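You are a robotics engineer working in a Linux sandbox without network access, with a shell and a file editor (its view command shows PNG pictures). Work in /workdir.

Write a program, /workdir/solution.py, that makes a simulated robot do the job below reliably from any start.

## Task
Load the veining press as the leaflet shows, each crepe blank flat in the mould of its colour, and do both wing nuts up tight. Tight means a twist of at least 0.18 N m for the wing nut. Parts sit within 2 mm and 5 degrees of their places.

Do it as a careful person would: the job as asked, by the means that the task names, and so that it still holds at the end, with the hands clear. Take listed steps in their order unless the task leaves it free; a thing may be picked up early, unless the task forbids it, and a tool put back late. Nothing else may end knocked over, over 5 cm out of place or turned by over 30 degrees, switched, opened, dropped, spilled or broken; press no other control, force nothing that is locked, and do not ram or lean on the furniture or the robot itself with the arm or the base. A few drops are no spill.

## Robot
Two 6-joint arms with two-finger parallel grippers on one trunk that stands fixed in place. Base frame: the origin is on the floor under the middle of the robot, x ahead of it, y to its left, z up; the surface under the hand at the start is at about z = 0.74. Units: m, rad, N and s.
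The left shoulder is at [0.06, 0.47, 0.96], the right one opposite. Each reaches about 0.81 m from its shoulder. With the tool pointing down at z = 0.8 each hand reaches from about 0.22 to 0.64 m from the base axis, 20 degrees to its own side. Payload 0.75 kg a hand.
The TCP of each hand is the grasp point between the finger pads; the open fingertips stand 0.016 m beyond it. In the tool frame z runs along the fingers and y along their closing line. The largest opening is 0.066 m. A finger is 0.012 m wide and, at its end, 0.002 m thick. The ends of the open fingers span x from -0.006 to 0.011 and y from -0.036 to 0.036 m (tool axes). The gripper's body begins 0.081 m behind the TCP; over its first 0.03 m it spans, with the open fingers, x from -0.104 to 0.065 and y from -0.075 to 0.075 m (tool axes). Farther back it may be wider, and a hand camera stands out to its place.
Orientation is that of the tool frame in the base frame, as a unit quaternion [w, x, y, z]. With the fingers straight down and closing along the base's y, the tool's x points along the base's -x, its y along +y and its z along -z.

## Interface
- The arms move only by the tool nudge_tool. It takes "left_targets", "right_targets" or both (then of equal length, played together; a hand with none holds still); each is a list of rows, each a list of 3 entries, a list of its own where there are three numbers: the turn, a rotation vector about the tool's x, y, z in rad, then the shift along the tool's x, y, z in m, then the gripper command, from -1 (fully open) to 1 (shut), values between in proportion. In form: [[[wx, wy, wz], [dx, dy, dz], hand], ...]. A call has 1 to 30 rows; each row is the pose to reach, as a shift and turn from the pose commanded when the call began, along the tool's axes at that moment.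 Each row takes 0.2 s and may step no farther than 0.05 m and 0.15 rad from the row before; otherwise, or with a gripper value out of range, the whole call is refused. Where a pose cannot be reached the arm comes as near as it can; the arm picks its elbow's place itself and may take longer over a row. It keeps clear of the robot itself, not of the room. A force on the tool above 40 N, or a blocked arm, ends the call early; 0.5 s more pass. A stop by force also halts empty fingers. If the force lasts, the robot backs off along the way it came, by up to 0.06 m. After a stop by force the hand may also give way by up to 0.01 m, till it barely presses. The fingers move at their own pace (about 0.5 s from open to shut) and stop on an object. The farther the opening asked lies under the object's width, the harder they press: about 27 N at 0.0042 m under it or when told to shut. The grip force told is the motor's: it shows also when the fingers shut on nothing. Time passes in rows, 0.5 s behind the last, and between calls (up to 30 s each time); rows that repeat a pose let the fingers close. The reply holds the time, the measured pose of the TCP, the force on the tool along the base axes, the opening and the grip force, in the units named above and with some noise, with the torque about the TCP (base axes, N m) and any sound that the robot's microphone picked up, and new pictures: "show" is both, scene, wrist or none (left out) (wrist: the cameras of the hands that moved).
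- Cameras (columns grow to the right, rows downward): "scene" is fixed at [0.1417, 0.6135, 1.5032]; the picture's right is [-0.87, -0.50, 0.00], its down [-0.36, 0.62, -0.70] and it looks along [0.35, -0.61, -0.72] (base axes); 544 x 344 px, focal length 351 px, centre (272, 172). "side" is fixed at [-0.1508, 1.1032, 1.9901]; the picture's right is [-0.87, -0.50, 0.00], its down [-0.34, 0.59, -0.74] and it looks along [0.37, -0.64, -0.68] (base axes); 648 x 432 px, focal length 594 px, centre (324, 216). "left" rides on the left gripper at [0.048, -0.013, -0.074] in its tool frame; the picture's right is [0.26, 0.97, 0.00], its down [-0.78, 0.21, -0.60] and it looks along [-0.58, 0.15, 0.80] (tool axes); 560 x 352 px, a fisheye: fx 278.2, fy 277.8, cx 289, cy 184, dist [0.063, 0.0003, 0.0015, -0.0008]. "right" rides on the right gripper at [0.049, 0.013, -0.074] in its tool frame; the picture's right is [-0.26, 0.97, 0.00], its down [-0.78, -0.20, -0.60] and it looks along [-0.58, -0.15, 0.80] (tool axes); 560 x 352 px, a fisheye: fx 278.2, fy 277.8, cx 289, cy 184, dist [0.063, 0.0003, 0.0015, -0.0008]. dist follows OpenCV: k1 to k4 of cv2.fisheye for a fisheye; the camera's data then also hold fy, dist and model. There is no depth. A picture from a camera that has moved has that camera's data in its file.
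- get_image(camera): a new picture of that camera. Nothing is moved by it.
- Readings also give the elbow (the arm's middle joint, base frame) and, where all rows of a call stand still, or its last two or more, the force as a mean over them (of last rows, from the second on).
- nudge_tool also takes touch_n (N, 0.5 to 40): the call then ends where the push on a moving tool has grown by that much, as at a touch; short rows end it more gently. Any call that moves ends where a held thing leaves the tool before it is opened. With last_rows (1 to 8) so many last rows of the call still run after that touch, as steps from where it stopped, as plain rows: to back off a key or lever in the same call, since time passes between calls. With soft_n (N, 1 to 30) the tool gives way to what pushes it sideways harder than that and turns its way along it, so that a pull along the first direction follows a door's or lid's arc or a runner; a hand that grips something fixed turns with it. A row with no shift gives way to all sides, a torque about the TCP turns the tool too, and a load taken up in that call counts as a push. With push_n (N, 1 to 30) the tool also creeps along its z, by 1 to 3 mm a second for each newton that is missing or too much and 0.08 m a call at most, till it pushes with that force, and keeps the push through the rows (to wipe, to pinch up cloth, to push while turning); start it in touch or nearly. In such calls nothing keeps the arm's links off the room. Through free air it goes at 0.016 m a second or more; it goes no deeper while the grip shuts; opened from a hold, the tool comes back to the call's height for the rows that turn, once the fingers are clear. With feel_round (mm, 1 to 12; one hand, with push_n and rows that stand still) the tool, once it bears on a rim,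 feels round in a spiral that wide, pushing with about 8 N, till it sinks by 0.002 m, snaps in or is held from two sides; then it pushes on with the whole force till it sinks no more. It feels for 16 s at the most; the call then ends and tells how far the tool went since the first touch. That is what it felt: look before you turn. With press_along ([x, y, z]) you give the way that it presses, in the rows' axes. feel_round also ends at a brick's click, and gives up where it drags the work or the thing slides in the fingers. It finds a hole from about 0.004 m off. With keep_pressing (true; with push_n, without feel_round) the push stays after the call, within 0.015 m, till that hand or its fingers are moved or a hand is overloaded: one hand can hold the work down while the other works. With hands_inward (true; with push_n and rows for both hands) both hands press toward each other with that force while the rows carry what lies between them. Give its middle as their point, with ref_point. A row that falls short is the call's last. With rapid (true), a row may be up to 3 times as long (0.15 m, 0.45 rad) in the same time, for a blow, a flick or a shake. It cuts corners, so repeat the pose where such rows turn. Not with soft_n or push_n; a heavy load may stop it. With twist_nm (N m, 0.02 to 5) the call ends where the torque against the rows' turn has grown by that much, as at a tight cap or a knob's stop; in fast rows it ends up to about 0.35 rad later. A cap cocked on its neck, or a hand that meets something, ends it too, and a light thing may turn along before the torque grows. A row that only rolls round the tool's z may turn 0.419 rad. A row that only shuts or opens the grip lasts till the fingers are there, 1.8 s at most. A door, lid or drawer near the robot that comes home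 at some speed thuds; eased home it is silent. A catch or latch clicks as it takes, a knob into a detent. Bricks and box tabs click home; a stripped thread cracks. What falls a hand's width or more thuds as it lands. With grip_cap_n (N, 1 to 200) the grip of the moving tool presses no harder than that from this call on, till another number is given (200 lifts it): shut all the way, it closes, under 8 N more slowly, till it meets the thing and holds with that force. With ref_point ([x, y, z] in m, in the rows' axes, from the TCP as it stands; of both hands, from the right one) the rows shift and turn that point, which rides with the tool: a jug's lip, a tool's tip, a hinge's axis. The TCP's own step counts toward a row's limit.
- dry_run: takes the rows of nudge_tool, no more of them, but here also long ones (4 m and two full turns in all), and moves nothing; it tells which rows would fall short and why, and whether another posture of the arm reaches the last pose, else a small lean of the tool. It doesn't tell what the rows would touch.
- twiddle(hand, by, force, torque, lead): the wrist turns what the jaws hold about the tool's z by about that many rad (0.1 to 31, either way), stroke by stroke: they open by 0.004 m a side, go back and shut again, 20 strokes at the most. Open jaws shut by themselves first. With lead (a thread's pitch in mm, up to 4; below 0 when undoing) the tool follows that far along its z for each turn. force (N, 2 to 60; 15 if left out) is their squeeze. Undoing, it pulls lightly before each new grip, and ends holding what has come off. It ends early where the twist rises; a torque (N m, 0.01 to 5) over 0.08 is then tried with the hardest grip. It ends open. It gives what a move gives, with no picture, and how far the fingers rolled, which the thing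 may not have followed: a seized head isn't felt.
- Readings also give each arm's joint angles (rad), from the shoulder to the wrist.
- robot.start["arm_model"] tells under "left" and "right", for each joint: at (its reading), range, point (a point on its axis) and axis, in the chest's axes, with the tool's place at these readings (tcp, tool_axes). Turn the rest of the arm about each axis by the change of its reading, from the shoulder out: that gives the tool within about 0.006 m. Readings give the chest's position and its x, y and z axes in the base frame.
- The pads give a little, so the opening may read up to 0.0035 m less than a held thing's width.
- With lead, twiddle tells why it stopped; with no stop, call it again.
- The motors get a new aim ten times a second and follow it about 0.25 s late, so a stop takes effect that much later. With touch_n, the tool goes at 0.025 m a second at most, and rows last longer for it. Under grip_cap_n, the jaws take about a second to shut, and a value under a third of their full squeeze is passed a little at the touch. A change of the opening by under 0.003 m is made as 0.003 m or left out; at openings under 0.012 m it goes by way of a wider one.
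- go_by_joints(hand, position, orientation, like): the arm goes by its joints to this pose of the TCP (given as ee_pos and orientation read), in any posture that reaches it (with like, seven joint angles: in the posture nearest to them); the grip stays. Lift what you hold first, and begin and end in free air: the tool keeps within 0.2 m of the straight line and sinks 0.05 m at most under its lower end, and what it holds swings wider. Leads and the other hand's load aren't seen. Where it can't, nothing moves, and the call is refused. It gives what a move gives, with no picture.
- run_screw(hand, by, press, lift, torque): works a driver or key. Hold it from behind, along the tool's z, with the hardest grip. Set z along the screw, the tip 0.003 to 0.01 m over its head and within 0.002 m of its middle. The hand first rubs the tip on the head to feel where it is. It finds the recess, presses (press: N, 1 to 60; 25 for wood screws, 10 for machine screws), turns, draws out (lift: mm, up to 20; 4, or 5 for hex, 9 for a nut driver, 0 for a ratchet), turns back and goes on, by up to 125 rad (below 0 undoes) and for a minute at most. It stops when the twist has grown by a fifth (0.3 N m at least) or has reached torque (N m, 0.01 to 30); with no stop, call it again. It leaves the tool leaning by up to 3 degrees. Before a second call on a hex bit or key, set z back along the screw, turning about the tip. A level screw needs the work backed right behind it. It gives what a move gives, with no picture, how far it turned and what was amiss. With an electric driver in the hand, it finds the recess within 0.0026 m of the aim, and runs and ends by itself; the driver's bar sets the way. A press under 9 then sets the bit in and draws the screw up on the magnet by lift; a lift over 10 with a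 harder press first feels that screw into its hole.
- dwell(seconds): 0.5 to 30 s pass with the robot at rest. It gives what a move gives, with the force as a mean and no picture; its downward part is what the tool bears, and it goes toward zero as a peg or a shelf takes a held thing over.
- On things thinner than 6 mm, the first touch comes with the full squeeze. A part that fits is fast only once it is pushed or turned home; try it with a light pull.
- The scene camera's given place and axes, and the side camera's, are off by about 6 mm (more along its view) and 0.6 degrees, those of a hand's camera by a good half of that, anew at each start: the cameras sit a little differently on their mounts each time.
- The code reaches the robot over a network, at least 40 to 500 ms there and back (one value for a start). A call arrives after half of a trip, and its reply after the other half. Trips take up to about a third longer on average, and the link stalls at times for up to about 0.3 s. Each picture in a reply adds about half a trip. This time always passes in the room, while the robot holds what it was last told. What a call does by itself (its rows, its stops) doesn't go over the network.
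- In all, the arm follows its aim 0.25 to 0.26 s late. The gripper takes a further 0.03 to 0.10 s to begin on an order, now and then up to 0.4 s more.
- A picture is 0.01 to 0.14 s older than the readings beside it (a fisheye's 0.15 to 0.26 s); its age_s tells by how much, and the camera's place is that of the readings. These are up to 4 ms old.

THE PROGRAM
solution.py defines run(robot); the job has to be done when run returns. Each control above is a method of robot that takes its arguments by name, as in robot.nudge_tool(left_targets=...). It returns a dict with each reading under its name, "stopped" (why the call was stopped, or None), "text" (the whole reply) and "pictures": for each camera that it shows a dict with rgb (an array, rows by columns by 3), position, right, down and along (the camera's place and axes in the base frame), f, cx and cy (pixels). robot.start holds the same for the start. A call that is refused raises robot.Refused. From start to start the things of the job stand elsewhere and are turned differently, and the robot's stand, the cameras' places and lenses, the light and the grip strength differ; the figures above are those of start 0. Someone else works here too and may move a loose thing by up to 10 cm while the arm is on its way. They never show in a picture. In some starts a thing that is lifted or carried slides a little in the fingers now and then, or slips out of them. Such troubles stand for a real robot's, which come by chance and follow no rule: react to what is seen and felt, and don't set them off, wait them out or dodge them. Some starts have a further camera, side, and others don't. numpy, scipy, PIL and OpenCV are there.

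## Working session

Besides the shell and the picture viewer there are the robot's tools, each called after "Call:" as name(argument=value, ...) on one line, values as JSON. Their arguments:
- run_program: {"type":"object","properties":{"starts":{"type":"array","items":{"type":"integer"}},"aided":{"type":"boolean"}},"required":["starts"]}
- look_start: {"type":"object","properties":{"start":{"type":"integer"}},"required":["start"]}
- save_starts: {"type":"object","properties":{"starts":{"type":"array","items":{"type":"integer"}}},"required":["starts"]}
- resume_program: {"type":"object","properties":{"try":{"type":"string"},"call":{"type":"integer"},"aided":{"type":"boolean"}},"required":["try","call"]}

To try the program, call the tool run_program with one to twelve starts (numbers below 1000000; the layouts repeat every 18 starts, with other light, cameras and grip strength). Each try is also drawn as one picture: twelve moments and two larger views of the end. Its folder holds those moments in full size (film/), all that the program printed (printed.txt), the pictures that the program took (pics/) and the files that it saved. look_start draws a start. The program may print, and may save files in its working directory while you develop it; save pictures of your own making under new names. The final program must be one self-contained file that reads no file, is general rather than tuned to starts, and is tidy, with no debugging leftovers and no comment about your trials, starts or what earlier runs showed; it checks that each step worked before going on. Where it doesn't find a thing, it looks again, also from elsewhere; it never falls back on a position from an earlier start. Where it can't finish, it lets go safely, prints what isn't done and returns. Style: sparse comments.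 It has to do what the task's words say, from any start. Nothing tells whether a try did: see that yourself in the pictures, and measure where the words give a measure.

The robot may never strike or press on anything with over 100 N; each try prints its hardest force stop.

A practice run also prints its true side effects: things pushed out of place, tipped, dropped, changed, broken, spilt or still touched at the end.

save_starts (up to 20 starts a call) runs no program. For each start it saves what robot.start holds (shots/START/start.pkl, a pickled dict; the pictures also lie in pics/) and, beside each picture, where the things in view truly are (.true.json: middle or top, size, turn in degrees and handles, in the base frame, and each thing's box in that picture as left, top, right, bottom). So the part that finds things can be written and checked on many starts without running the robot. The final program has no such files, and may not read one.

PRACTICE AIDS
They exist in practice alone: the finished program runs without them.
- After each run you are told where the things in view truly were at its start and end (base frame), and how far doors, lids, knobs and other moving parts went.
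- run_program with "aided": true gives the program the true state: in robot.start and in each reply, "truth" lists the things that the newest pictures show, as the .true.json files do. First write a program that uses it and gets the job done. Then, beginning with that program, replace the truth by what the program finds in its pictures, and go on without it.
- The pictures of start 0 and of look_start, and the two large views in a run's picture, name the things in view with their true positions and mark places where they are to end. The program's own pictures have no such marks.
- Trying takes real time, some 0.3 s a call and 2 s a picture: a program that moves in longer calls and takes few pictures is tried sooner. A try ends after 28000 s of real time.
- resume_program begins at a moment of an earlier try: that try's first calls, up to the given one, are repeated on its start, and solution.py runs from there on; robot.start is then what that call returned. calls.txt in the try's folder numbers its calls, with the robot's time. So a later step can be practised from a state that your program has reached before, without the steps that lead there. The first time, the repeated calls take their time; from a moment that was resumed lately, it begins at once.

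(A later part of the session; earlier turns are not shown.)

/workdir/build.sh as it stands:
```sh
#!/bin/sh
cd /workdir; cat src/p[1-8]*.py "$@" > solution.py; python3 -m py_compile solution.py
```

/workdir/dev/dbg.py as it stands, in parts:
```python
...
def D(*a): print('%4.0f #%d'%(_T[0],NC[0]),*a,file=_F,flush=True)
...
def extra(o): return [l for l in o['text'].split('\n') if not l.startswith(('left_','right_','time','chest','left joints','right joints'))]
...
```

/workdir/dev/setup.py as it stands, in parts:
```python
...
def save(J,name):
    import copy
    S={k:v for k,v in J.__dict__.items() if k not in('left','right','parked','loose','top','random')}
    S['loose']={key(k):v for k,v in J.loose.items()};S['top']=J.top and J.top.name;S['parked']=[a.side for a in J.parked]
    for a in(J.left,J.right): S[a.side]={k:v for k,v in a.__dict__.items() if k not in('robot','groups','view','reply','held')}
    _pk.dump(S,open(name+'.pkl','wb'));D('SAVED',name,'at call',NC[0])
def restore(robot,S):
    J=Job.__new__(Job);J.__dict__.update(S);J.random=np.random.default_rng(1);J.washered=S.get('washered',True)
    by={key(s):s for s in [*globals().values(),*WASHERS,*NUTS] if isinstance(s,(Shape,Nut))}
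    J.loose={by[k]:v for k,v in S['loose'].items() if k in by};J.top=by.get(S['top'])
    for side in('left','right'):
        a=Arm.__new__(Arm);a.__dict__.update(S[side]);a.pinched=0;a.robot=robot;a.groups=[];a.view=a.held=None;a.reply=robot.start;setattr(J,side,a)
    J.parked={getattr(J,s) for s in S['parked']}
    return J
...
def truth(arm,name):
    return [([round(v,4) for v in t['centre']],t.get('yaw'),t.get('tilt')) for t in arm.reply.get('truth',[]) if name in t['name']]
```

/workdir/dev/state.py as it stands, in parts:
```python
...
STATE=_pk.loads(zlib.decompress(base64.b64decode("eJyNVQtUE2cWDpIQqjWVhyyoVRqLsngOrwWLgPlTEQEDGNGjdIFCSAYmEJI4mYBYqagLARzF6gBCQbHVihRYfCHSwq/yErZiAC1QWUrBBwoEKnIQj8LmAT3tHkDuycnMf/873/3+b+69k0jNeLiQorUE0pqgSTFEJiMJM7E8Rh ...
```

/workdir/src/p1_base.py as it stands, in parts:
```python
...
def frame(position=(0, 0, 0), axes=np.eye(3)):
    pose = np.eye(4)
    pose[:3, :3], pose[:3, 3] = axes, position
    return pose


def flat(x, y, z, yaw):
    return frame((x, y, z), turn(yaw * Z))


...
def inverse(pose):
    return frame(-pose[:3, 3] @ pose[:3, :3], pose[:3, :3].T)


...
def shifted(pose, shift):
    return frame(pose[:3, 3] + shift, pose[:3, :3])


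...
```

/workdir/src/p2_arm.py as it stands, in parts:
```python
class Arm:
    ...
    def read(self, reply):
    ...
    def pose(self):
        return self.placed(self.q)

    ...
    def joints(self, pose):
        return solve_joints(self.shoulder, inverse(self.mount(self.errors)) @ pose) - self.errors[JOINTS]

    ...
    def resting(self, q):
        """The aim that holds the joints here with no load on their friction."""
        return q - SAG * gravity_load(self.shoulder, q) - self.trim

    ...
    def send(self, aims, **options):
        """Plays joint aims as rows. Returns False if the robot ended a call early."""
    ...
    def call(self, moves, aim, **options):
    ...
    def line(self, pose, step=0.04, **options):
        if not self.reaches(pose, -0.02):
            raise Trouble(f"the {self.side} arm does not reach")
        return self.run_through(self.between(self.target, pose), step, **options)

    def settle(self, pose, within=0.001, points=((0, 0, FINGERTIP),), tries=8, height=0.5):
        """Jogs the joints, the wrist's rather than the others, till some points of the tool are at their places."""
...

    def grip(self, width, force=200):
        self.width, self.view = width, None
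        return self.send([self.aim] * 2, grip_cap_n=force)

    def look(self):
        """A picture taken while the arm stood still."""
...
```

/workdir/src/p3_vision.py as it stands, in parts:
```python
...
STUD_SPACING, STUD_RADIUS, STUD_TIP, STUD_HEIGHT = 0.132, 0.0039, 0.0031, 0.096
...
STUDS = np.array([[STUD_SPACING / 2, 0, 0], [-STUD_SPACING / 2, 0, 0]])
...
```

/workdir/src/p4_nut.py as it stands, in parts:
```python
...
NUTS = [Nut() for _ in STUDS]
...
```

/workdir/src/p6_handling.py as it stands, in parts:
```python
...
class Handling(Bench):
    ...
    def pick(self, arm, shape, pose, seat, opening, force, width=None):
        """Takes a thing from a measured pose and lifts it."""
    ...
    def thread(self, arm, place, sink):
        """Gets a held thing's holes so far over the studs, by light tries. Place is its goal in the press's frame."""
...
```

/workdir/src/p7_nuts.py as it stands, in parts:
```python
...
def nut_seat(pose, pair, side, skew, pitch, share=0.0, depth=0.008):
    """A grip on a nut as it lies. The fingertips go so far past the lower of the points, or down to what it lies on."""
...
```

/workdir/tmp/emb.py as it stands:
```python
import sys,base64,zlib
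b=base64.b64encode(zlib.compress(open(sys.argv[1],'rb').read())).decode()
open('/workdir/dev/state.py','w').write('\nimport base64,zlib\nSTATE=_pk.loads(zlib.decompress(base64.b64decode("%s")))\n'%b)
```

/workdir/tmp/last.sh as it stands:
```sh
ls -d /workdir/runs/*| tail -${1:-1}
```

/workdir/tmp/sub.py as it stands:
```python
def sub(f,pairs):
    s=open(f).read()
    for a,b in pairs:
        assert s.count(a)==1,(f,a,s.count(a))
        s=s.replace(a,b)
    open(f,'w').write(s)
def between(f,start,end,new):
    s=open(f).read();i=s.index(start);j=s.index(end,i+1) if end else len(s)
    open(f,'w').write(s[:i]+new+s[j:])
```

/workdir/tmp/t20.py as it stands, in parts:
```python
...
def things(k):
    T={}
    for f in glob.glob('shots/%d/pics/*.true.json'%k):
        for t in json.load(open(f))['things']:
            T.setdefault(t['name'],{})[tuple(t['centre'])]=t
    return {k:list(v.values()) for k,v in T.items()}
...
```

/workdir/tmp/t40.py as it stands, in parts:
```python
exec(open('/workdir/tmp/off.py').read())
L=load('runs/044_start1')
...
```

Call:
resume_program(try="runs/044_start1", call=539, aided=true)

```text
start 1: the program ran to its end; ended at 1222 s after 88 calls; force stops 0; side effects: none; picture: runs/046_start1/film.png
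truly, at the start (base frame, m): veining press base middle [0.534, 0.103, 0.788], turned -11.0 degrees; leaf mould middle [0.564, 0.377, 0.773], turned -86.0 degrees; wired leaf blank middle [0.682, -0.205, 0.767], turned -90.0 degrees; petal mould middle [0.412, 0.366, 0.773], turned -86.0 degrees; wired petal blank middle [0.617, -0.205, 0.767], turned -90.0 degrees; cover mould middle [0.64, 0.383, 0.773], turned -86.0 degrees; pressure plate middle [0.488, 0.371, 0.773], turned -86.0 degrees; thick washer middle [0.481, -0.145, 0.767], turned -90.0 degrees; thick washer middle [0.482, -0.265, 0.767], turned -90.0 degrees; wing nut middle [0.532, -0.089, 0.75], turned 25.0 degrees; wing nut middle [0.51, -0.302, 0.766], turned -11.0 degrees; blank board middle [0.582, -0.205, 0.755], turned -90.0 degrees; blue linen napkin middle [0.527, -0.51, 0.76], its own corners [[0.515, -0.512, 0.741], [0.455, -0.566, 0.741], [0.544, -0.542, 0.787], [0.643, -0.487, 0.741]], 16% lying open
truly, at the end (base frame, m): veining press base middle [0.329, 0.002, 0.788], turned -16.0 degrees; leaf mould middle [0.329, 0.003, 0.769], turned 164.0 degrees; petal mould middle [0.328, 0.003, 0.783], turned 164.0 degrees; cover mould middle [0.328, 0.003, 0.797], turned 164.0 degrees; pressure plate middle [0.328, 0.002, 0.811], turned 164.0 degrees; thick washer middle [0.266, 0.021, 0.819], turned 68.0 degrees; thick washer middle [0.393, -0.015, 0.819], turned 61.0 degrees; wing nut middle [0.265, 0.021, 0.838], turned 94.0 degrees; wing nut middle [0.419, -0.332, 0.766], turned -18.0 degrees; mould board middle [0.526, 0.374, 0.753], turned -86.0 degrees; blank board middle [0.504, -0.246, 0.755], turned -97.0 degrees; yellow t-shirt middle [0.568, 0.668, 0.775], its own corners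 (two of the hem, then the upper outer ends) [[0.628, 0.693, 0.741], [0.577, 0.646, 0.741], [0.464, 0.68, 0.742], [0.544, 0.708, 0.741]], the middle of its top edge [0.552, 0.689, 0.817], 17% lying open
```

```bash
cd /workdir; sh tmp/last.sh; cat $(sh tmp/last.sh)/dbg.txt | cut -c1-260
```

```text
/workdir/runs/046_start1
1068 #7 measure right wing nut -> (532.7 -86.7 739.9 yaw -154.0 tilt 2.0 roll -1)
1068 #7 pick wing nut at (532.7 -86.7 739.9 yaw -154.0 tilt 2.0 roll -1) toolz [-0.16  0.36 -0.92] tooly [-0.9  -0.44 -0.02] seat [ 9.42 -0.12 27.09] (np.float64(0.048826677957624), 200, np.float64(0.031030418727529242))
1094 #24    held wing nut m 0.72 moved [-0.83  2.45  0.   -2.76 -0.58  1.14]
1094 #24    picked open 37.4 vs plan [-2.73  0.86 -1.79 -2.88 -1.1   0.99]
1094 #24 setting_down right wing nut -> pos [ 300.46 -356.17  765.9 ] toolz [-0.04 -0.39 -0.92]
1130 #39 measure right wing nut -> (300.3 -358.4 740.5 yaw 1.1 tilt 1.4 roll 1)
1130 #39 SAVED s6 at call 39
1130 #39 pick wing nut at (300.3 -358.4 740.5 yaw 1.1 tilt 1.4 roll 1) toolz [ 0.  0. -1.] tooly [-0.02  1.   -0.  ] seat [-0.17  0.04 18.95] (0.03, 200)
1146 #48    picked open 14.7 vs plan [ 0.01 -0.07  0.37 -0.09  0.35 -0.34]
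1146 #48 held [-0.15 -0.03 19.32] [ 0.02 -0.01 -1.  ]
1160 #53    fit studs 2 (330.6 5.6 740.0 yaw 163.6 tilt 0.0 roll -0) m 0.64 s 1.00 moved [ 0.12  0.05  0.    0.    0.   -0.37]
1174 #60 hover [ 0.1  -0.29  2.48] yaw -139 tilt 0.4 q6 -2.72 open 14.7 [0.4, -0.1, -0.5] [0.05, -0.05, 0.03] [([0.268, 0.022, 0.85], 41.0, 2)] []
1176 #62 down [ 0.09 -0.16 -0.3 ] yaw -139 tilt 1.0 q6 -2.72 open 14.7 [-0.3, -0.6, 0.0] [0.03, -0.04, -0.01] [([0.268, 0.022, 0.847], 41.0, 2)] []
1179 #64 down [-0.06 -0.43 -2.62] yaw -139 tilt 0.9 q6 -2.72 open 14.7 [0.0, 0.3, -0.3] [-0.04, 0.0, 0.04] [([0.268, 0.022, 0.845], 41.0, 2)] []
1182 #66 down [-0.71 -0.35 -7.14] yaw -139 tilt 0.4 q6 -2.72 open 14.7 [1.2, 1.0, -0.9] [-0.05, 0.02, -0.01] [([0.267, 0.022, 0.84], 41.0, 1)] []
1186 #68 turn [-0.67  0.89 -5.37] yaw 177 tilt 1.0 q6 -1.94 open 14.7 [0.5, -0.3, 0.4] [-0.01, -0.01, -0.02] [([0.267, 0.023, 0.842], -3.0, 2)] []
1190 #70 turn [-0.84  0.12 -6.44] yaw 133 tilt 0.2 q6 -1.18 open 14.7 [1.3, 0.5, -0.4] [0.0, 0.0, 0.02] [([0.267, 0.022, 0.841], -47.0, 1)] []
1194 #72 turn [-0.75  0.21 -7.46] yaw 89 tilt 1.2 q6 -0.42 open 14.7 [0.8, 2.2, 0.0] [-0.02, 0.02, 0.04] [([0.267, 0.022, 0.84], -91.0, 1)] []
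1199 #74 turn [-0.55  0.4  -7.58] yaw 45 tilt 1.3 q6 0.34 open 14.7 [1.0, 0.6, 0.0] [0.03, 0.03, 0.0] [([0.267, 0.022, 0.84], -135.0, 1)] []
1203 #76 turn [-0.12  0.15 -8.47] yaw 1 tilt 1.8 q6 1.10 open 14.7 [0.5, 0.2, -2.0] [0.02, 0.03, 0.0] [([0.267, 0.023, 0.839], -179.0, 0)] []
1207 #78 turn [-0.02 -0.52 -8.52] yaw -43 tilt 1.9 q6 1.88 open 14.7 [1.6, 0.1, -1.7] [0.03, -0.02, -0.02] [([0.267, 0.023, 0.839], 137.0, 0)] []
1211 #80 turn [-0.57 -0.67 -8.69] yaw -86 tilt 1.2 q6 2.65 open 14.7 [0.3, -0.4, -2.2] [0.03, 0.05, 0.06] [([0.267, 0.023, 0.838], 94.0, 0)] []
1214 #82    held wing nut m 0.77 moved [-0.5  -0.35  3.25  0.43 11.56  2.17]
1214 #82 pull [-2.1  -5.46 -9.79] yaw -89 tilt 9.3 q6 2.66 open 14.7 [0.8, -0.2, -5.4] [0.01, 0.05, 0.08] [([0.266, 0.018, 0.84], 94.0, 1)] []
1217 #84    held wing nut m 0.73 moved [-0.29 -0.05 -0.    0.25 -3.29  0.28]
1217 #84 back [ -2.36  -3.35 -11.88] yaw -89 tilt 6.7 q6 2.66 open 14.7 [-1.1, -0.6, -2.4] [-0.08, 0.12, -0.01] [([0.265, 0.021, 0.838], 94.0, 0)] []
1220 #86 [([0.265, 0.021, 0.838], 94.0, 0), ([0.419, -0.332, 0.766], -18.0, 90)]
1222 #88 [([0.265, 0.021, 0.838], 94.0, 0), ([0.419, -0.332, 0.766], -18.0, 90)] [([0.329, 0.002, 0.788], -16.0, 0)]
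1222 #88 cpu 9
```

```bash
cd /workdir && python3 tmp/emb.py runs/046_start1/s6.pkl && cat >> src/p2_arm.py <<'E'
E
python3 - <<'E'
import sys;sys.path.insert(0,'/workdir/tmp')
from sub import *
sub('/workdir/src/p2_arm.py',[("""    def grip(self, width, force=200):""","""    def roll(self, angle, step=0.3, **options):
        \"\"\"Turns the last joint alone. Returns False if that was stopped.\"\"\"
        count = int(abs(angle) / step) + 1
        self.goal = self.goal + angle * np.eye(6)[5]
        return self.call([(angle * (k + 1) / count * Z, 0 * Z) for k in range(count)], self.aim + angle * np.eye(6)[5], **options)

    def grip(self, width, force=200):""")])
E
cat > dev/e31.py <<'E'

@guarded
def run(robot):
    J=restore(robot,STATE);arm=J.right;n=NUTS[0];pose=J.loose[n]
    seat=min((nut_seat(pose,HUB,s,0,0,0,0.004) for s in(1,-1)),key=lambda s:abs(arm.joints(pose@inverse(s))[5]))
    J.pick(arm,n,pose,seat,0.03,200)
    goals=[J.press@flat(*STUDS[0,:2],J.stack+0.003,yaw) for yaw in np.arange(0,6.28,0.1)]
    place=inverse(J.press)@min(goals,key=lambda g:abs(arm.joints(g@inverse(arm.held[1]))[5]+2.7))
    J.thread(arm,place,0.008)
    top=J.press@frame(STUDS[0]+STUD_HEIGHT*Z);seat=arm.held[1]
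    def st(tag,look=True):
        f,t=arm.reply['right_contact_force'],arm.reply['right_torque'];ex=extra(arm.reply)
        if look: arm.look()
        now=arm.pose@seat
        D(tag,(now[:3,3]-top[:3,3])*1e3,'q6 %.2f lag %.3f'%(arm.q[5],arm.aim[5]-arm.q[5]),'open %.1f'%(arm.opening*1e3),f,t,[t for t in truth(arm,'nut') if t[0][2]>0.8],truth(arm,'base'),ex)
    for k in range(3):
        arm.line(shifted(arm.target,-0.002*Z),0.003);st('down')
    for k in range(5): arm.roll(1.05);st('turn')
    for k in range(14):
        arm.grip(0.052);z=arm.pose[2,3];arm.held=None
        arm.goal=arm.q.copy();arm.send([arm.resting(arm.q)]);arm.roll(-np.pi)
        g=shifted(arm.pose,(top[:3,3]-(arm.pose@seat)[:3,3])*[1,1,0]+(z-arm.pose[2,3])*Z)
        arm.settle(g,0.0006,tries=4)
        arm.grip(0);st('grip',False)
        arm.line(shifted(arm.target,-0.002*Z),0.003)
        ok=arm.roll(np.pi,0.15,twist_nm=0.12);st('stroke %d'%k)
        if not ok: break
    arm.held=None
    save(J,'s7')
    for k in range(8):
        arm.roll(0.03);st('more',k%2)
E
./build.sh dev/dbg.py dev/setup.py dev/state.py dev/e31.py; sed -n '576,580p' runs/046_start1/calls.txt; grep SAVED runs/046_start1/dbg.txt
```

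```text
576 1123.2 s nudge_tool
577 1129.1 s nudge_tool
578 1129.9 s nudge_tool
579 1131.7 s nudge_tool
580 1137.0 s nudge_tool
1130 #39 SAVED s6 at call 39
```

Call:
resume_program(try="runs/046_start1", call=578, aided=true)

```text
start 1: the program ran to its end; ended at 1439 s after 199 calls; force stops 0; side effects: press nut is still touched; picture: runs/047_start1/film.png
truly, at the start (base frame, m): veining press base middle [0.534, 0.103, 0.788], turned -11.0 degrees; leaf mould middle [0.564, 0.377, 0.773], turned -86.0 degrees; wired leaf blank middle [0.682, -0.205, 0.767], turned -90.0 degrees; petal mould middle [0.412, 0.366, 0.773], turned -86.0 degrees; wired petal blank middle [0.617, -0.205, 0.767], turned -90.0 degrees; cover mould middle [0.64, 0.383, 0.773], turned -86.0 degrees; pressure plate middle [0.488, 0.371, 0.773], turned -86.0 degrees; thick washer middle [0.481, -0.145, 0.767], turned -90.0 degrees; thick washer middle [0.482, -0.265, 0.767], turned -90.0 degrees; wing nut middle [0.532, -0.089, 0.75], turned 25.0 degrees; wing nut middle [0.51, -0.302, 0.766], turned -11.0 degrees; blank board middle [0.582, -0.205, 0.755], turned -90.0 degrees; blue linen napkin middle [0.527, -0.51, 0.76], its own corners [[0.515, -0.512, 0.741], [0.455, -0.566, 0.741], [0.544, -0.542, 0.787], [0.643, -0.487, 0.741]], 16% lying open
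truly, at the end (base frame, m): veining press base middle [0.33, 0.003, 0.788], turned -16.0 degrees; leaf mould middle [0.33, 0.002, 0.769], turned 164.0 degrees; petal mould middle [0.329, 0.002, 0.783], turned 164.0 degrees; cover mould middle [0.329, 0.002, 0.797], turned 164.0 degrees; pressure plate middle [0.329, 0.002, 0.811], turned 164.0 degrees; thick washer middle [0.266, 0.021, 0.819], turned 67.0 degrees; thick washer middle [0.393, -0.015, 0.819], turned 64.0 degrees; wing nut middle [0.267, 0.021, 0.831], turned 14.0 degrees; mould board middle [0.526, 0.374, 0.753], turned -86.0 degrees; blank board middle [0.504, -0.246, 0.755], turned -97.0 degrees; yellow t-shirt middle [0.568, 0.668, 0.775], its own corners (two of the hem, then the upper outer ends) [[0.628, 0.693, 0.741], [0.577, 0.646, 0.741], [0.464, 0.68, 0.742], [0.544, 0.708, 0.741]], the middle of its top edge [0.552, 0.689, 0.817], 17% lying open
```

```bash
cd /workdir; sh tmp/last.sh; cat $(sh tmp/last.sh)/dbg.txt | cut -c1-300
```

```text
/workdir/runs/047_start1
   0 #0 pick wing nut at (300.3 -358.4 740.5 yaw 1.1 tilt 1.4 roll 1) toolz [ 0.  0. -1.] tooly [-0.02  1.   -0.  ] seat [-0.17  0.04 18.95] (0.03, 200)
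1146 #10    picked open 14.7 vs plan [-0.46  0.04  0.19 -0.46  0.16 -0.8 ]
1156 #14    fit studs 2 (330.7 5.6 740.0 yaw 163.6 tilt 0.0 roll -0) m 0.81 s 1.00 moved [ 0.18  0.07  0.    0.    0.   -0.36]
1169 #20    at [0.2  0.15 2.69] open 14.7
1171 #22    at [-1.4   0.03 -1.72] open 14.7
1175 #25    held wing nut m 0.66 moved [-0.64 -0.06 -0.    0.08 -5.05 -0.91]
1178 #26    at [-0.18 -0.07  1.32] open 14.7
1180 #28    at [-0.14 -0.39 -2.13] open 14.7
1188 #34    at [0.49 0.13 1.8 ] open 14.7
1192 #38    at [ 2.69  0.28 -7.99] open 14.7
1195 #40 down [-1.38 -1.95 -8.81] q6 -2.64 lag -0.005 open 14.7 [-0.3, -3.5, 0.1] [0.0, 0.01, 0.0] [([0.266, 0.021, 0.839], 42.0, 0)] [([0.33, 0.003, 0.788], -16.0, 0)] []
1197 #42 down [-1.3  -1.87 -8.8 ] q6 -2.64 lag -0.005 open 14.7 [-1.1, -3.9, 2.2] [-0.02, -0.04, -0.06] [([0.266, 0.021, 0.839], 42.0, 0)] [([0.33, 0.003, 0.788], -16.0, 0)] []
1199 #44 down [-1.16 -1.72 -8.9 ] q6 -2.64 lag -0.004 open 14.7 [-2.4, -4.2, 6.7] [-0.15, 0.02, -0.01] [([0.266, 0.021, 0.839], 42.0, 0)] [([0.33, 0.003, 0.788], -16.0, 0)] []
1202 #47 turn [-0.68  1.28 -8.7 ] q6 -1.60 lag 0.007 open 15.8 [-0.8, -3.0, 7.2] [-0.41, 0.01, 0.06] [([0.267, 0.023, 0.839], -13.0, 0)] [([0.33, 0.004, 0.788], -17.0, 0)] []
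1206 #50 turn [ 0.23  2.27 -8.62] q6 -0.55 lag 0.004 open 15.7 [-1.2, -3.0, 4.8] [-0.1, 0.19, 0.05] [([0.267, 0.023, 0.838], -76.0, 0)] [([0.33, 0.004, 0.788], -17.0, 0)] []
1209 #53 turn [ 2.69  2.71 -8.06] q6 0.51 lag 0.002 open 14.1 [-0.2, 1.0, 2.1] [-0.12, -0.07, 0.04] [([0.267, 0.023, 0.838], -120.0, 0)] [([0.33, 0.004, 0.788], -17.0, 0)] []
1212 #56 turn [ 2.7   0.12 -8.73] q6 1.56 lag 0.001 open 14.9 [-0.9, -2.7, 5.5] [-0.35, 0.04, 0.05] [([0.267, 0.023, 0.838], -179.0, 0)] [([0.33, 0.004, 0.788], -17.0, 0)] []
1216 #59 turn [ 0.76 -0.92 -9.31] q6 2.61 lag 0.003 open 14.7 [-1.5, -2.9, 2.2] [-0.09, 0.16, 0.07] [([0.267, 0.023, 0.838], 121.0, 0)] [([0.33, 0.004, 0.788], -17.0, 0)] []
1226 #67 grip [ 0.36 -0.9  -9.02] q6 -0.52 lag -0.001 open 14.6 [0.7, -0.3, -0.3] [0.04, 0.26, 0.04] [([0.267, 0.023, 0.838], 117.0, 0)] [([0.33, 0.004, 0.788], -17.0, 0)] []
1235 #71 stroke 0 [-0.21  0.14 -8.24] q6 2.62 lag 0.007 open 14.6 [2.3, 4.7, 1.3] [-0.07, 0.15, 0.07] [([0.266, 0.021, 0.838], -62.0, 1)] [([0.33, 0.003, 0.789], -17.0, 1)] []
1246 #79 grip [ 0.36  0.14 -9.06] q6 -0.51 lag -0.001 open 14.7 [1.3, 2.0, 0.2] [-0.07, 0.31, 0.05] [([0.267, 0.023, 0.837], -62.0, 0)] [([0.33, 0.004, 0.788], -17.0, 0)] []
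1255 #82 stroke 1 [-0.43 -1.59 -8.29] q6 2.63 lag 0.007 open 14.6 [0.0, 1.0, 0.3] [-0.1, 0.2, 0.05] [([0.266, 0.02, 0.838], 119.0, 2)] [([0.33, 0.002, 0.789], -17.0, 2)] []
1262 #87 grip [ 0.22 -0.33 -9.42] q6 -0.50 lag -0.001 open 14.7 [0.0, -0.8, -1.2] [-0.07, 0.26, 0.05] [([0.267, 0.023, 0.837], 117.0, 0)] [([0.33, 0.004, 0.788], -17.0, 0)] []
1272 #91 stroke 2 [-0.53 -1.75 -8.22] q6 2.64 lag 0.005 open 14.6 [0.1, 0.4, 0.1] [-0.02, 0.14, 0.08] [([0.266, 0.02, 0.837], -62.0, 2)] [([0.33, 0.002, 0.789], -17.0, 2)] []
1282 #99 grip [-0.06 -0.55 -8.67] q6 -0.47 lag -0.004 open 14.6 [1.0, 0.9, 0.8] [0.04, 0.26, 0.09] [([0.267, 0.022, 0.836], -65.0, 0)] [([0.33, 0.004, 0.788], -17.0, 0)] []
1292 #103 stroke 3 [-0.25 -0.34 -8.3 ] q6 2.66 lag 0.008 open 14.4 [1.9, 4.9, 1.3] [-0.09, 0.22, 0.07] [([0.266, 0.021, 0.836], 118.0, 1)] [([0.33, 0.003, 0.788], -17.0, 1)] []
1302 #111 grip [ 0.06 -0.83 -9.54] q6 -0.46 lag -0.000 open 14.6 [-0.1, 1.5, -0.5] [-0.03, 0.21, 0.03] [([0.267, 0.022, 0.835], 114.0, 0)] [([0.33, 0.003, 0.788], -17.0, 0)] []
1311 #115 stroke 4 [-0.19 -0.76 -8.78] q6 2.68 lag 0.002 open 14.6 [2.0, 3.6, 0.9] [-0.08, 0.25, 0.08] [([0.266, 0.021, 0.835], -63.0, 1)] [([0.33, 0.003, 0.788], -17.0, 1)] []
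1322 #123 grip [ 0.06  0.26 -8.99] q6 -0.44 lag -0.001 open 14.6 [1.0, 1.7, 1.7] [-0.06, 0.32, 0.03] [([0.267, 0.022, 0.835], -64.0, 0)] [([0.33, 0.003, 0.788], -17.0, 0)] []
1330 #127 stroke 5 [-0.08 -1.55 -8.67] q6 2.70 lag 0.005 open 14.2 [1.1, 0.9, 0.0] [0.02, 0.08, 0.06] [([0.267, 0.021, 0.834], 118.0, 0)] [([0.33, 0.003, 0.788], -16.0, 0)] []
1338 #132 grip [-0.13 -0.02 -9.49] q6 -0.43 lag -0.000 open 14.6 [1.4, 2.8, 0.1] [-0.04, 0.27, 0.05] [([0.267, 0.022, 0.834], 115.0, 0)] [([0.33, 0.003, 0.788], -16.0, 0)] []
1348 #136 stroke 6 [ 0.19 -1.25 -9.13] q6 2.71 lag 0.006 open 14.2 [0.8, 2.0, 1.1] [0.05, 0.04, 0.08] [([0.267, 0.022, 0.834], -62.0, 0)] [([0.33, 0.003, 0.788], -16.0, 0)] []
1359 #144 grip [-0.03  0.08 -9.94] q6 -0.41 lag -0.001 open 14.7 [1.3, 1.5, 0.3] [-0.04, 0.3, 0.02] [([0.267, 0.022, 0.834], -65.0, 0)] [([0.33, 0.003, 0.788], -16.0, 0)] []
1367 #148 stroke 7 [-0.1  -2.45 -9.84] q6 2.72 lag 0.007 open 14.4 [0.9, 1.2, 0.0] [0.02, 0.06, 0.09] [([0.266, 0.02, 0.833], 118.0, 1)] [([0.33, 0.002, 0.788], -16.0, 1)] []
1377 #155 grip [-0.23  0.3  -9.63] q6 -0.39 lag -0.004 open 14.6 [0.2, 1.6, 0.3] [-0.05, 0.25, 0.02] [([0.267, 0.021, 0.833], 114.0, 0)] [([0.33, 0.003, 0.788], -16.0, 0)] []
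1386 #159 stroke 8 [ 0.22 -2.05 -9.46] q6 2.74 lag 0.008 open 14.1 [2.0, 2.0, -0.1] [-0.06, 0.03, 0.08] [([0.267, 0.021, 0.832], -63.0, 0)] [([0.33, 0.003, 0.788], -16.0, 0)] []
1397 #167 grip [-0.01  0.55 -9.68] q6 -0.39 lag -0.001 open 14.6 [-0.2, 2.0, -0.1] [-0.01, 0.2, 0.03] [([0.267, 0.021, 0.832], -66.0, 0)] [([0.33, 0.003, 0.788], -16.0, 0)] []
1407 #171 stroke 9 [ 0.12 -2.39 -9.94] q6 2.74 lag 0.010 open 14.1 [0.6, 1.7, -0.2] [-0.02, 0.0, 0.07] [([0.267, 0.021, 0.832], 117.0, 0)] [([0.33, 0.003, 0.788], -16.0, 0)] []
1415 #177 grip [ -0.17   0.68 -10.43] q6 -0.38 lag -0.003 open 14.6 [-0.3, 2.5, 0.5] [-0.12, 0.21, 0.01] [([0.267, 0.021, 0.832], 114.0, 0)] [([0.33, 0.003, 0.788], -16.0, 0)] []
1421 #179   STOP right stopped in row 12 (right hand): the torque grew by the amount asked; the commanded pose is now the measured one ['stopped in row 12 (right hand): the torque grew by the amount asked; the commanded pose is now the measured one']
1423 #181 stroke 10 [  1.66  -0.99 -10.15] q6 1.25 lag 0.004 open 14.1 [0.0, 0.2, 2.5] [-0.12, 0.13, -0.14] [([0.267, 0.021, 0.831], 25.0, 0)] [([0.33, 0.003, 0.788], -16.0, 0)] ['stopped in row 12 (right hand): the torque grew by the amount asked; the commanded pose is now the measured one']
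1423 #181 SAVED s7 at call 181
1424 #182 more [ 1.48 -1.38 -9.97] q6 1.26 lag 0.017 open 13.9 [0.5, 0.1, 0.9] [-0.03, -0.09, 0.16] [([0.267, 0.021, 0.831], 24.0, 0)] [([0.33, 0.002, 0.788], -16.0, 0)] []
1428 #186 more [  1.63  -0.98 -10.05] q6 1.30 lag 0.010 open 14.1 [-0.1, 2.4, 1.7] [-0.2, -0.01, 0.11] [([0.267, 0.021, 0.831], 23.0, 0)] [([0.33, 0.003, 0.788], -16.0, 0)] []
1428 #187 more [ 1.65 -1.13 -9.99] q6 1.32 lag 0.020 open 14.1 [0.4, 0.3, -0.3] [-0.14, -0.1, 0.16] [([0.267, 0.021, 0.831], 22.0, 0)] [([0.33, 0.003, 0.788], -16.0, 0)] []
1431 #190 more [ 1.61 -1.18 -9.98] q6 1.35 lag 0.023 open 14.1 [0.2, 0.4, 0.6] [-0.15, -0.13, 0.19] [([0.267, 0.021, 0.831], 20.0, 0)] [([0.33, 0.003, 0.788], -16.0, 0)] []
1432 #191 more [ 1.57 -1.36 -9.96] q6 1.38 lag 0.022 open 14.1 [0.7, 0.8, -0.2] [-0.09, -0.08, 0.24] [([0.267, 0.021, 0.831], 19.0, 0)] [([0.33, 0.002, 0.788], -16.0, 0)] []
1435 #194 more [ 1.58 -1.53 -9.9 ] q6 1.41 lag 0.015 open 14.1 [-0.7, 1.4, 0.0] [-0.03, -0.07, 0.2] [([0.267, 0.021, 0.831], 17.0, 0)] [([0.33, 0.002, 0.788], -16.0, 0)] []
1436 #195 more [  1.64  -1.35 -10.  ] q6 1.44 lag 0.017 open 14.1 [0.1, 0.8, 2.8] [-0.25, 0.04, 0.16] [([0.267, 0.021, 0.831], 15.0, 0)] [([0.33, 0.003, 0.788], -16.0, 0)] []
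1439 #199 more [ 1.57 -1.54 -9.9 ] q6 1.47 lag 0.021 open 14.1 [1.1, -0.1, 0.1] [-0.14, -0.08, 0.24] [([0.267, 0.021, 0.831], 14.0, 0)] [([0.33, 0.003, 0.788], -16.0, 0)] []
1439 #199 cpu 7
```

```bash
cd /workdir && python3 tmp/emb.py runs/047_start1/s7.pkl && cat > dev/e32.py <<'E'

@guarded
def run(robot):
    J=restore(robot,STATE);arm=J.right
    def st(tag,look=True):
        f,t=arm.reply['right_contact_force'],arm.reply['right_torque'];ex=extra(arm.reply)
        if look: arm.send([arm.aim],show='wrist')
        D(tag,arm.pose[:3,3]*1e3,'q6 %.2f lag %.3f'%(arm.q[5],arm.aim[5]-arm.q[5]),'open %.1f'%(arm.opening*1e3),f,t,[t[1:] for t in truth(arm,'nut') if t[0][2]>0.8],truth(arm,'base'),ex)
    for k in range(6):
        arm.roll(0.1);st('free')
    arm.line(shifted(arm.target,-0.012*Z),0.003);st('push')
    for k in range(10):
        arm.roll(0.1);st('more')
E
./build.sh dev/dbg.py dev/setup.py dev/state.py dev/e32.py
```

```text
(no output)
```

Call:
resume_program(try="runs/047_start1", call=759, aided=true)

```text
start 1: the program ran to its end; ended at 1454 s after 34 calls; force stops 0; side effects: press nut is still touched; picture: runs/048_start1/film.png
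truly, at the start (base frame, m): veining press base middle [0.534, 0.103, 0.788], turned -11.0 degrees; leaf mould middle [0.564, 0.377, 0.773], turned -86.0 degrees; wired leaf blank middle [0.682, -0.205, 0.767], turned -90.0 degrees; petal mould middle [0.412, 0.366, 0.773], turned -86.0 degrees; wired petal blank middle [0.617, -0.205, 0.767], turned -90.0 degrees; cover mould middle [0.64, 0.383, 0.773], turned -86.0 degrees; pressure plate middle [0.488, 0.371, 0.773], turned -86.0 degrees; thick washer middle [0.481, -0.145, 0.767], turned -90.0 degrees; thick washer middle [0.482, -0.265, 0.767], turned -90.0 degrees; wing nut middle [0.532, -0.089, 0.75], turned 25.0 degrees; wing nut middle [0.51, -0.302, 0.766], turned -11.0 degrees; blank board middle [0.582, -0.205, 0.755], turned -90.0 degrees; blue linen napkin middle [0.527, -0.51, 0.76], its own corners [[0.515, -0.512, 0.741], [0.455, -0.566, 0.741], [0.544, -0.542, 0.787], [0.643, -0.487, 0.741]], 16% lying open
truly, at the end (base frame, m): veining press base middle [0.321, -0.018, 0.788], turned -41.0 degrees; leaf mould middle [0.321, -0.018, 0.769], turned 139.0 degrees; petal mould middle [0.32, -0.018, 0.783], turned 139.0 degrees; cover mould middle [0.32, -0.018, 0.797], turned 139.0 degrees; pressure plate middle [0.32, -0.018, 0.811], turned 139.0 degrees; thick washer middle [0.271, 0.025, 0.819], turned 42.0 degrees; thick washer middle [0.37, -0.061, 0.819], turned 39.0 degrees; wing nut middle [0.271, 0.025, 0.831], turned -56.0 degrees; wing nut middle [0.419, -0.332, 0.766], turned -18.0 degrees; mould board middle [0.526, 0.374, 0.753], turned -86.0 degrees; blank board middle [0.504, -0.246, 0.755], turned -97.0 degrees; yellow t-shirt middle [0.568, 0.668, 0.775], its own corners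 (two of the hem, then the upper outer ends) [[0.628, 0.693, 0.741], [0.577, 0.646, 0.741], [0.464, 0.68, 0.742], [0.544, 0.708, 0.741]], the middle of its top edge [0.552, 0.689, 0.817], 17% lying open
```

```bash
cd /workdir; sh tmp/last.sh; cat $(sh tmp/last.sh)/dbg.txt | cut -c1-300
```

```text
/workdir/runs/048_start1
1425 #2 free [263.51  20.21 844.47] q6 1.33 lag 0.022 open 14.1 [-1.1, 1.2, 0.1] [-0.09, -0.07, 0.17] [(20.0, 0)] [([0.33, 0.002, 0.788], -16.0, 0)] []
1427 #4 free [263.78  20.57 844.48] q6 1.43 lag 0.018 open 14.1 [1.1, 1.1, 0.0] [-0.24, 0.01, 0.17] [(16.0, 0)] [([0.33, 0.003, 0.788], -16.0, 0)] []
1428 #6 free [263.62  20.44 844.58] q6 1.52 lag 0.026 open 14.1 [1.2, 1.1, -0.1] [-0.24, -0.05, 0.25] [(11.0, 0)] [([0.33, 0.002, 0.788], -16.0, 0)] []
1430 #8 free [263.57  20.64 844.56] q6 1.63 lag 0.021 open 14.2 [0.0, 0.5, 1.0] [-0.19, 0.08, 0.25] [(7.0, 0)] [([0.33, 0.003, 0.788], -16.0, 0)] []
1432 #10 free [263.25  20.59 844.57] q6 1.73 lag 0.021 open 14.6 [1.1, -0.7, 0.2] [-0.15, -0.04, 0.35] [(3.0, 0)] [([0.33, 0.003, 0.788], -16.0, 0)] []
1434 #12 free [263.25  20.83 844.48] q6 1.82 lag 0.026 open 14.6 [0.6, -0.6, 1.0] [-0.14, -0.06, 0.39] [(-1.0, 0)] [([0.33, 0.003, 0.788], -16.0, 0)] []
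1436 #14 push [263.36  21.09 844.39] q6 1.83 lag 0.021 open 14.6 [-3.3, -7.9, 13.6] [-0.32, 0.16, 0.17] [(-2.0, 0)] [([0.33, 0.003, 0.788], -16.0, 0)] []
1438 #16 more [263.46  22.65 844.13] q6 1.93 lag 0.023 open 14.7 [-0.9, -6.6, 9.4] [-0.17, -0.11, 0.46] [(-6.0, 0)] [([0.33, 0.004, 0.788], -17.0, 0)] []
1440 #18 more [263.54  23.42 843.97] q6 2.03 lag 0.023 open 15.0 [-1.6, -5.4, 12.5] [-0.31, 0.05, 0.48] [(-11.0, 0)] [([0.33, 0.004, 0.788], -17.0, 0)] []
1442 #20 more [263.53  23.4  843.87] q6 2.12 lag 0.035 open 15.2 [-1.7, -4.5, 8.2] [-0.14, -0.14, 0.59] [(-16.0, 0)] [([0.33, 0.004, 0.788], -17.0, 0)] []
1443 #22 more [263.53  23.5  843.81] q6 2.22 lag 0.040 open 15.4 [-1.9, -3.1, 7.4] [-0.25, -0.21, 0.69] [(-20.0, 0)] [([0.33, 0.004, 0.788], -17.0, 0)] []
1445 #24 more [263.53  23.86 843.7 ] q6 2.31 lag 0.042 open 15.7 [-0.9, -3.9, 9.3] [-0.29, -0.23, 0.7] [(-25.0, 0)] [([0.33, 0.004, 0.788], -18.0, 0)] []
1447 #26 more [263.84  24.05 843.48] q6 2.42 lag 0.039 open 15.8 [-0.1, -3.6, 8.1] [-0.24, -0.19, 0.8] [(-30.0, 0)] [([0.33, 0.004, 0.788], -18.0, 0)] []
1449 #28 more [265.81  23.83 843.66] q6 2.53 lag 0.030 open 15.5 [1.4, -0.8, 6.2] [-0.03, 0.05, 0.48] [(-38.0, 0)] [([0.33, -0.003, 0.788], -24.0, 0)] []
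1450 #30 more [266.3   24.55 843.68] q6 2.63 lag 0.026 open 15.4 [1.8, 0.3, 6.0] [-0.16, -0.09, 0.63] [(-45.0, 0)] [([0.327, -0.008, 0.788], -30.0, 0)] []
1452 #32 more [266.88  24.14 843.92] q6 2.72 lag 0.033 open 15.2 [0.1, -3.4, 7.6] [-0.13, -0.12, 0.54] [(-50.0, 0)] [([0.324, -0.014, 0.788], -36.0, 0)] []
1454 #34 more [267.4   24.8  843.94] q6 2.82 lag 0.031 open 15.0 [0.8, -1.6, 8.2] [-0.13, -0.16, 0.63] [(-56.0, 0)] [([0.321, -0.018, 0.788], -41.0, 0)] []
1454 #34 cpu 0
```

```bash
cd /workdir && cat > tmp/t41.py <<'E'
exec(open('tmp/t20.py').read().split("if __name__")[0])
names=set()
for k in range(18):
    T=things(k);o=[]
    for n,v in T.items():
        if any(w in n for w in('mould','blank','press','washer')) and n not in('blank board','veining press base'): continue
        for t in v:
            if 'corners' in t:
                c=np.array(t['corners']);o.append('%s x%.2f..%.2f y%.2f..%.2f z%.2f'%(n.split()[-1],c[:,0].min(),c[:,0].max(),c[:,1].min(),c[:,1].max(),t['top_z']))
            else: o.append('%s %s %d/%d'%(n.split()[-1],np.round(t['centre'],3).tolist(),t['yaw'],t.get('tilt',0)))
    print(k,' | '.join(o))
E
python3 tmp/t41.py
```

```text
0 base [0.572, 0.012, 0.788] 27/0 | nut [0.637, -0.146, 0.766] -91/90 | nut [0.545, -0.324, 0.766] 115/90 | board [0.575, -0.228, 0.755] -100/0 | napkin x0.43..0.64 y-0.57..-0.45 z0.80
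1 base [0.534, 0.103, 0.788] -11/0 | nut [0.532, -0.089, 0.75] 25/0 | nut [0.51, -0.302, 0.766] -11/90 | board [0.582, -0.205, 0.755] -90/0 | napkin x0.43..0.64 y-0.57..-0.45 z0.80
2 base [0.496, -0.048, 0.788] 35/0 | nut [0.693, -0.334, 0.766] -175/90 | nut [0.541, -0.394, 0.75] -179/0 | board [0.577, -0.273, 0.755] -88/0 | napkin x0.43..0.64 y-0.62..-0.50 z0.80
3 base [0.501, -0.02, 0.788] -9/0 | nut [0.619, -0.454, 0.748] 7/90 | nut [0.556, -0.352, 0.766] -143/90 | board [0.587, -0.328, 0.755] -92/0 | napkin x0.43..0.64 y-0.67..-0.55 z0.80
4 base [0.576, -0.041, 0.788] 43/0 | nut [0.602, -0.202, 0.753] -124/36 | nut [0.531, -0.348, 0.766] 43/90 | t-shirt x0.45..0.65 y0.45..0.67 z0.84 | board [0.58, -0.322, 0.755] -85/0 | napkin x0.43..0.64 y-0.67..-0.55 z0.80
5 base [0.492, -0.022, 0.788] -95/0 | nut [0.598, -0.45, 0.748] -142/90 | nut [0.526, -0.377, 0.766] -41/90 | board [0.581, -0.296, 0.755] -93/0 | napkin x0.43..0.64 y-0.67..-0.55 z0.80
6 base [0.506, -0.053, 0.788] -166/0 | nut [0.615, -0.173, 0.748] -40/90 | nut [0.531, -0.396, 0.766] 170/90 | board [0.584, -0.298, 0.755] -93/0 | napkin x0.43..0.64 y-0.67..-0.55 z0.80
7 base [0.591, 0.035, 0.788] -55/0 | nut [0.608, -0.166, 0.748] -178/90 | nut [0.511, -0.357, 0.766] 68/90 | board [0.591, -0.347, 0.755] -90/0 | napkin x0.43..0.64 y-0.67..-0.55 z0.80
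8 base [0.581, 0.029, 0.788] 179/0 | nut [0.714, -0.369, 0.766] -135/90 | nut [0.55, -0.407, 0.766] -66/90 | board [0.577, -0.301, 0.755] -84/0 | napkin x0.43..0.64 y-0.67..-0.55 z0.80
9 base [0.526, 0.013, 0.788] -151/0 | nut [0.679, -0.136, 0.747] -23/122 | nut [0.556, -0.337, 0.766] -55/90 | board [0.578, -0.261, 0.755] -92/0 | napkin x0.43..0.64 y-0.62..-0.50 z0.80
10 base [0.612, 0.074, 0.788] 66/0 | nut [0.593, -0.347, 0.748] -122/90 | nut [0.55, -0.265, 0.768] -90/0
11 base [0.53, -0.037, 0.788] 9/0 | nut [0.596, -0.433, 0.766] 122/90 | nut [0.518, -0.328, 0.766] 93/90 | board [0.576, -0.335, 0.755] -99/0
12 base [0.602, -0.088, 0.788] 11/0 | nut [0.575, -0.22, 0.766] 158/90 | nut [0.542, -0.318, 0.766] -102/90 | board [0.581, -0.297, 0.755] -89/0 | napkin x0.43..0.64 y-0.67..-0.55 z0.80
13 base [0.551, 0.013, 0.788] 16/0 | nut [0.613, -0.428, 0.766] 155/90 | nut [0.561, -0.333, 0.766] 82/90 | board [0.586, -0.339, 0.755] -92/0
14 base [0.562, -0.062, 0.788] 88/0 | nut [0.521, -0.435, 0.748] -18/90 | nut [0.55, -0.365, 0.768] -90/0 | board [0.585, -0.305, 0.755] -90/0
15 base [0.572, 0.102, 0.788] 16/0 | nut [0.538, -0.315, 0.752] -166/63 | nut [0.539, -0.238, 0.766] -163/90 | board [0.585, -0.2, 0.755] -87/0 | napkin x0.43..0.64 y-0.57..-0.45 z0.80
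16 base [0.582, 0.131, 0.788] 10/0 | nut [0.605, -0.131, 0.751] 48/72 | nut [0.452, -0.328, 0.766] 155/90 | board [0.576, -0.246, 0.755] -100/0 | napkin x0.43..0.64 y-0.57..-0.45 z0.80
17 base [0.496, -0.015, 0.788] 132/0 | nut [0.476, -0.189, 0.748] -147/90 | nut [0.551, -0.414, 0.766] -145/90 | board [0.575, -0.33, 0.755] -99/0 | napkin x0.43..0.64 y-0.67..-0.55 z0.80
```

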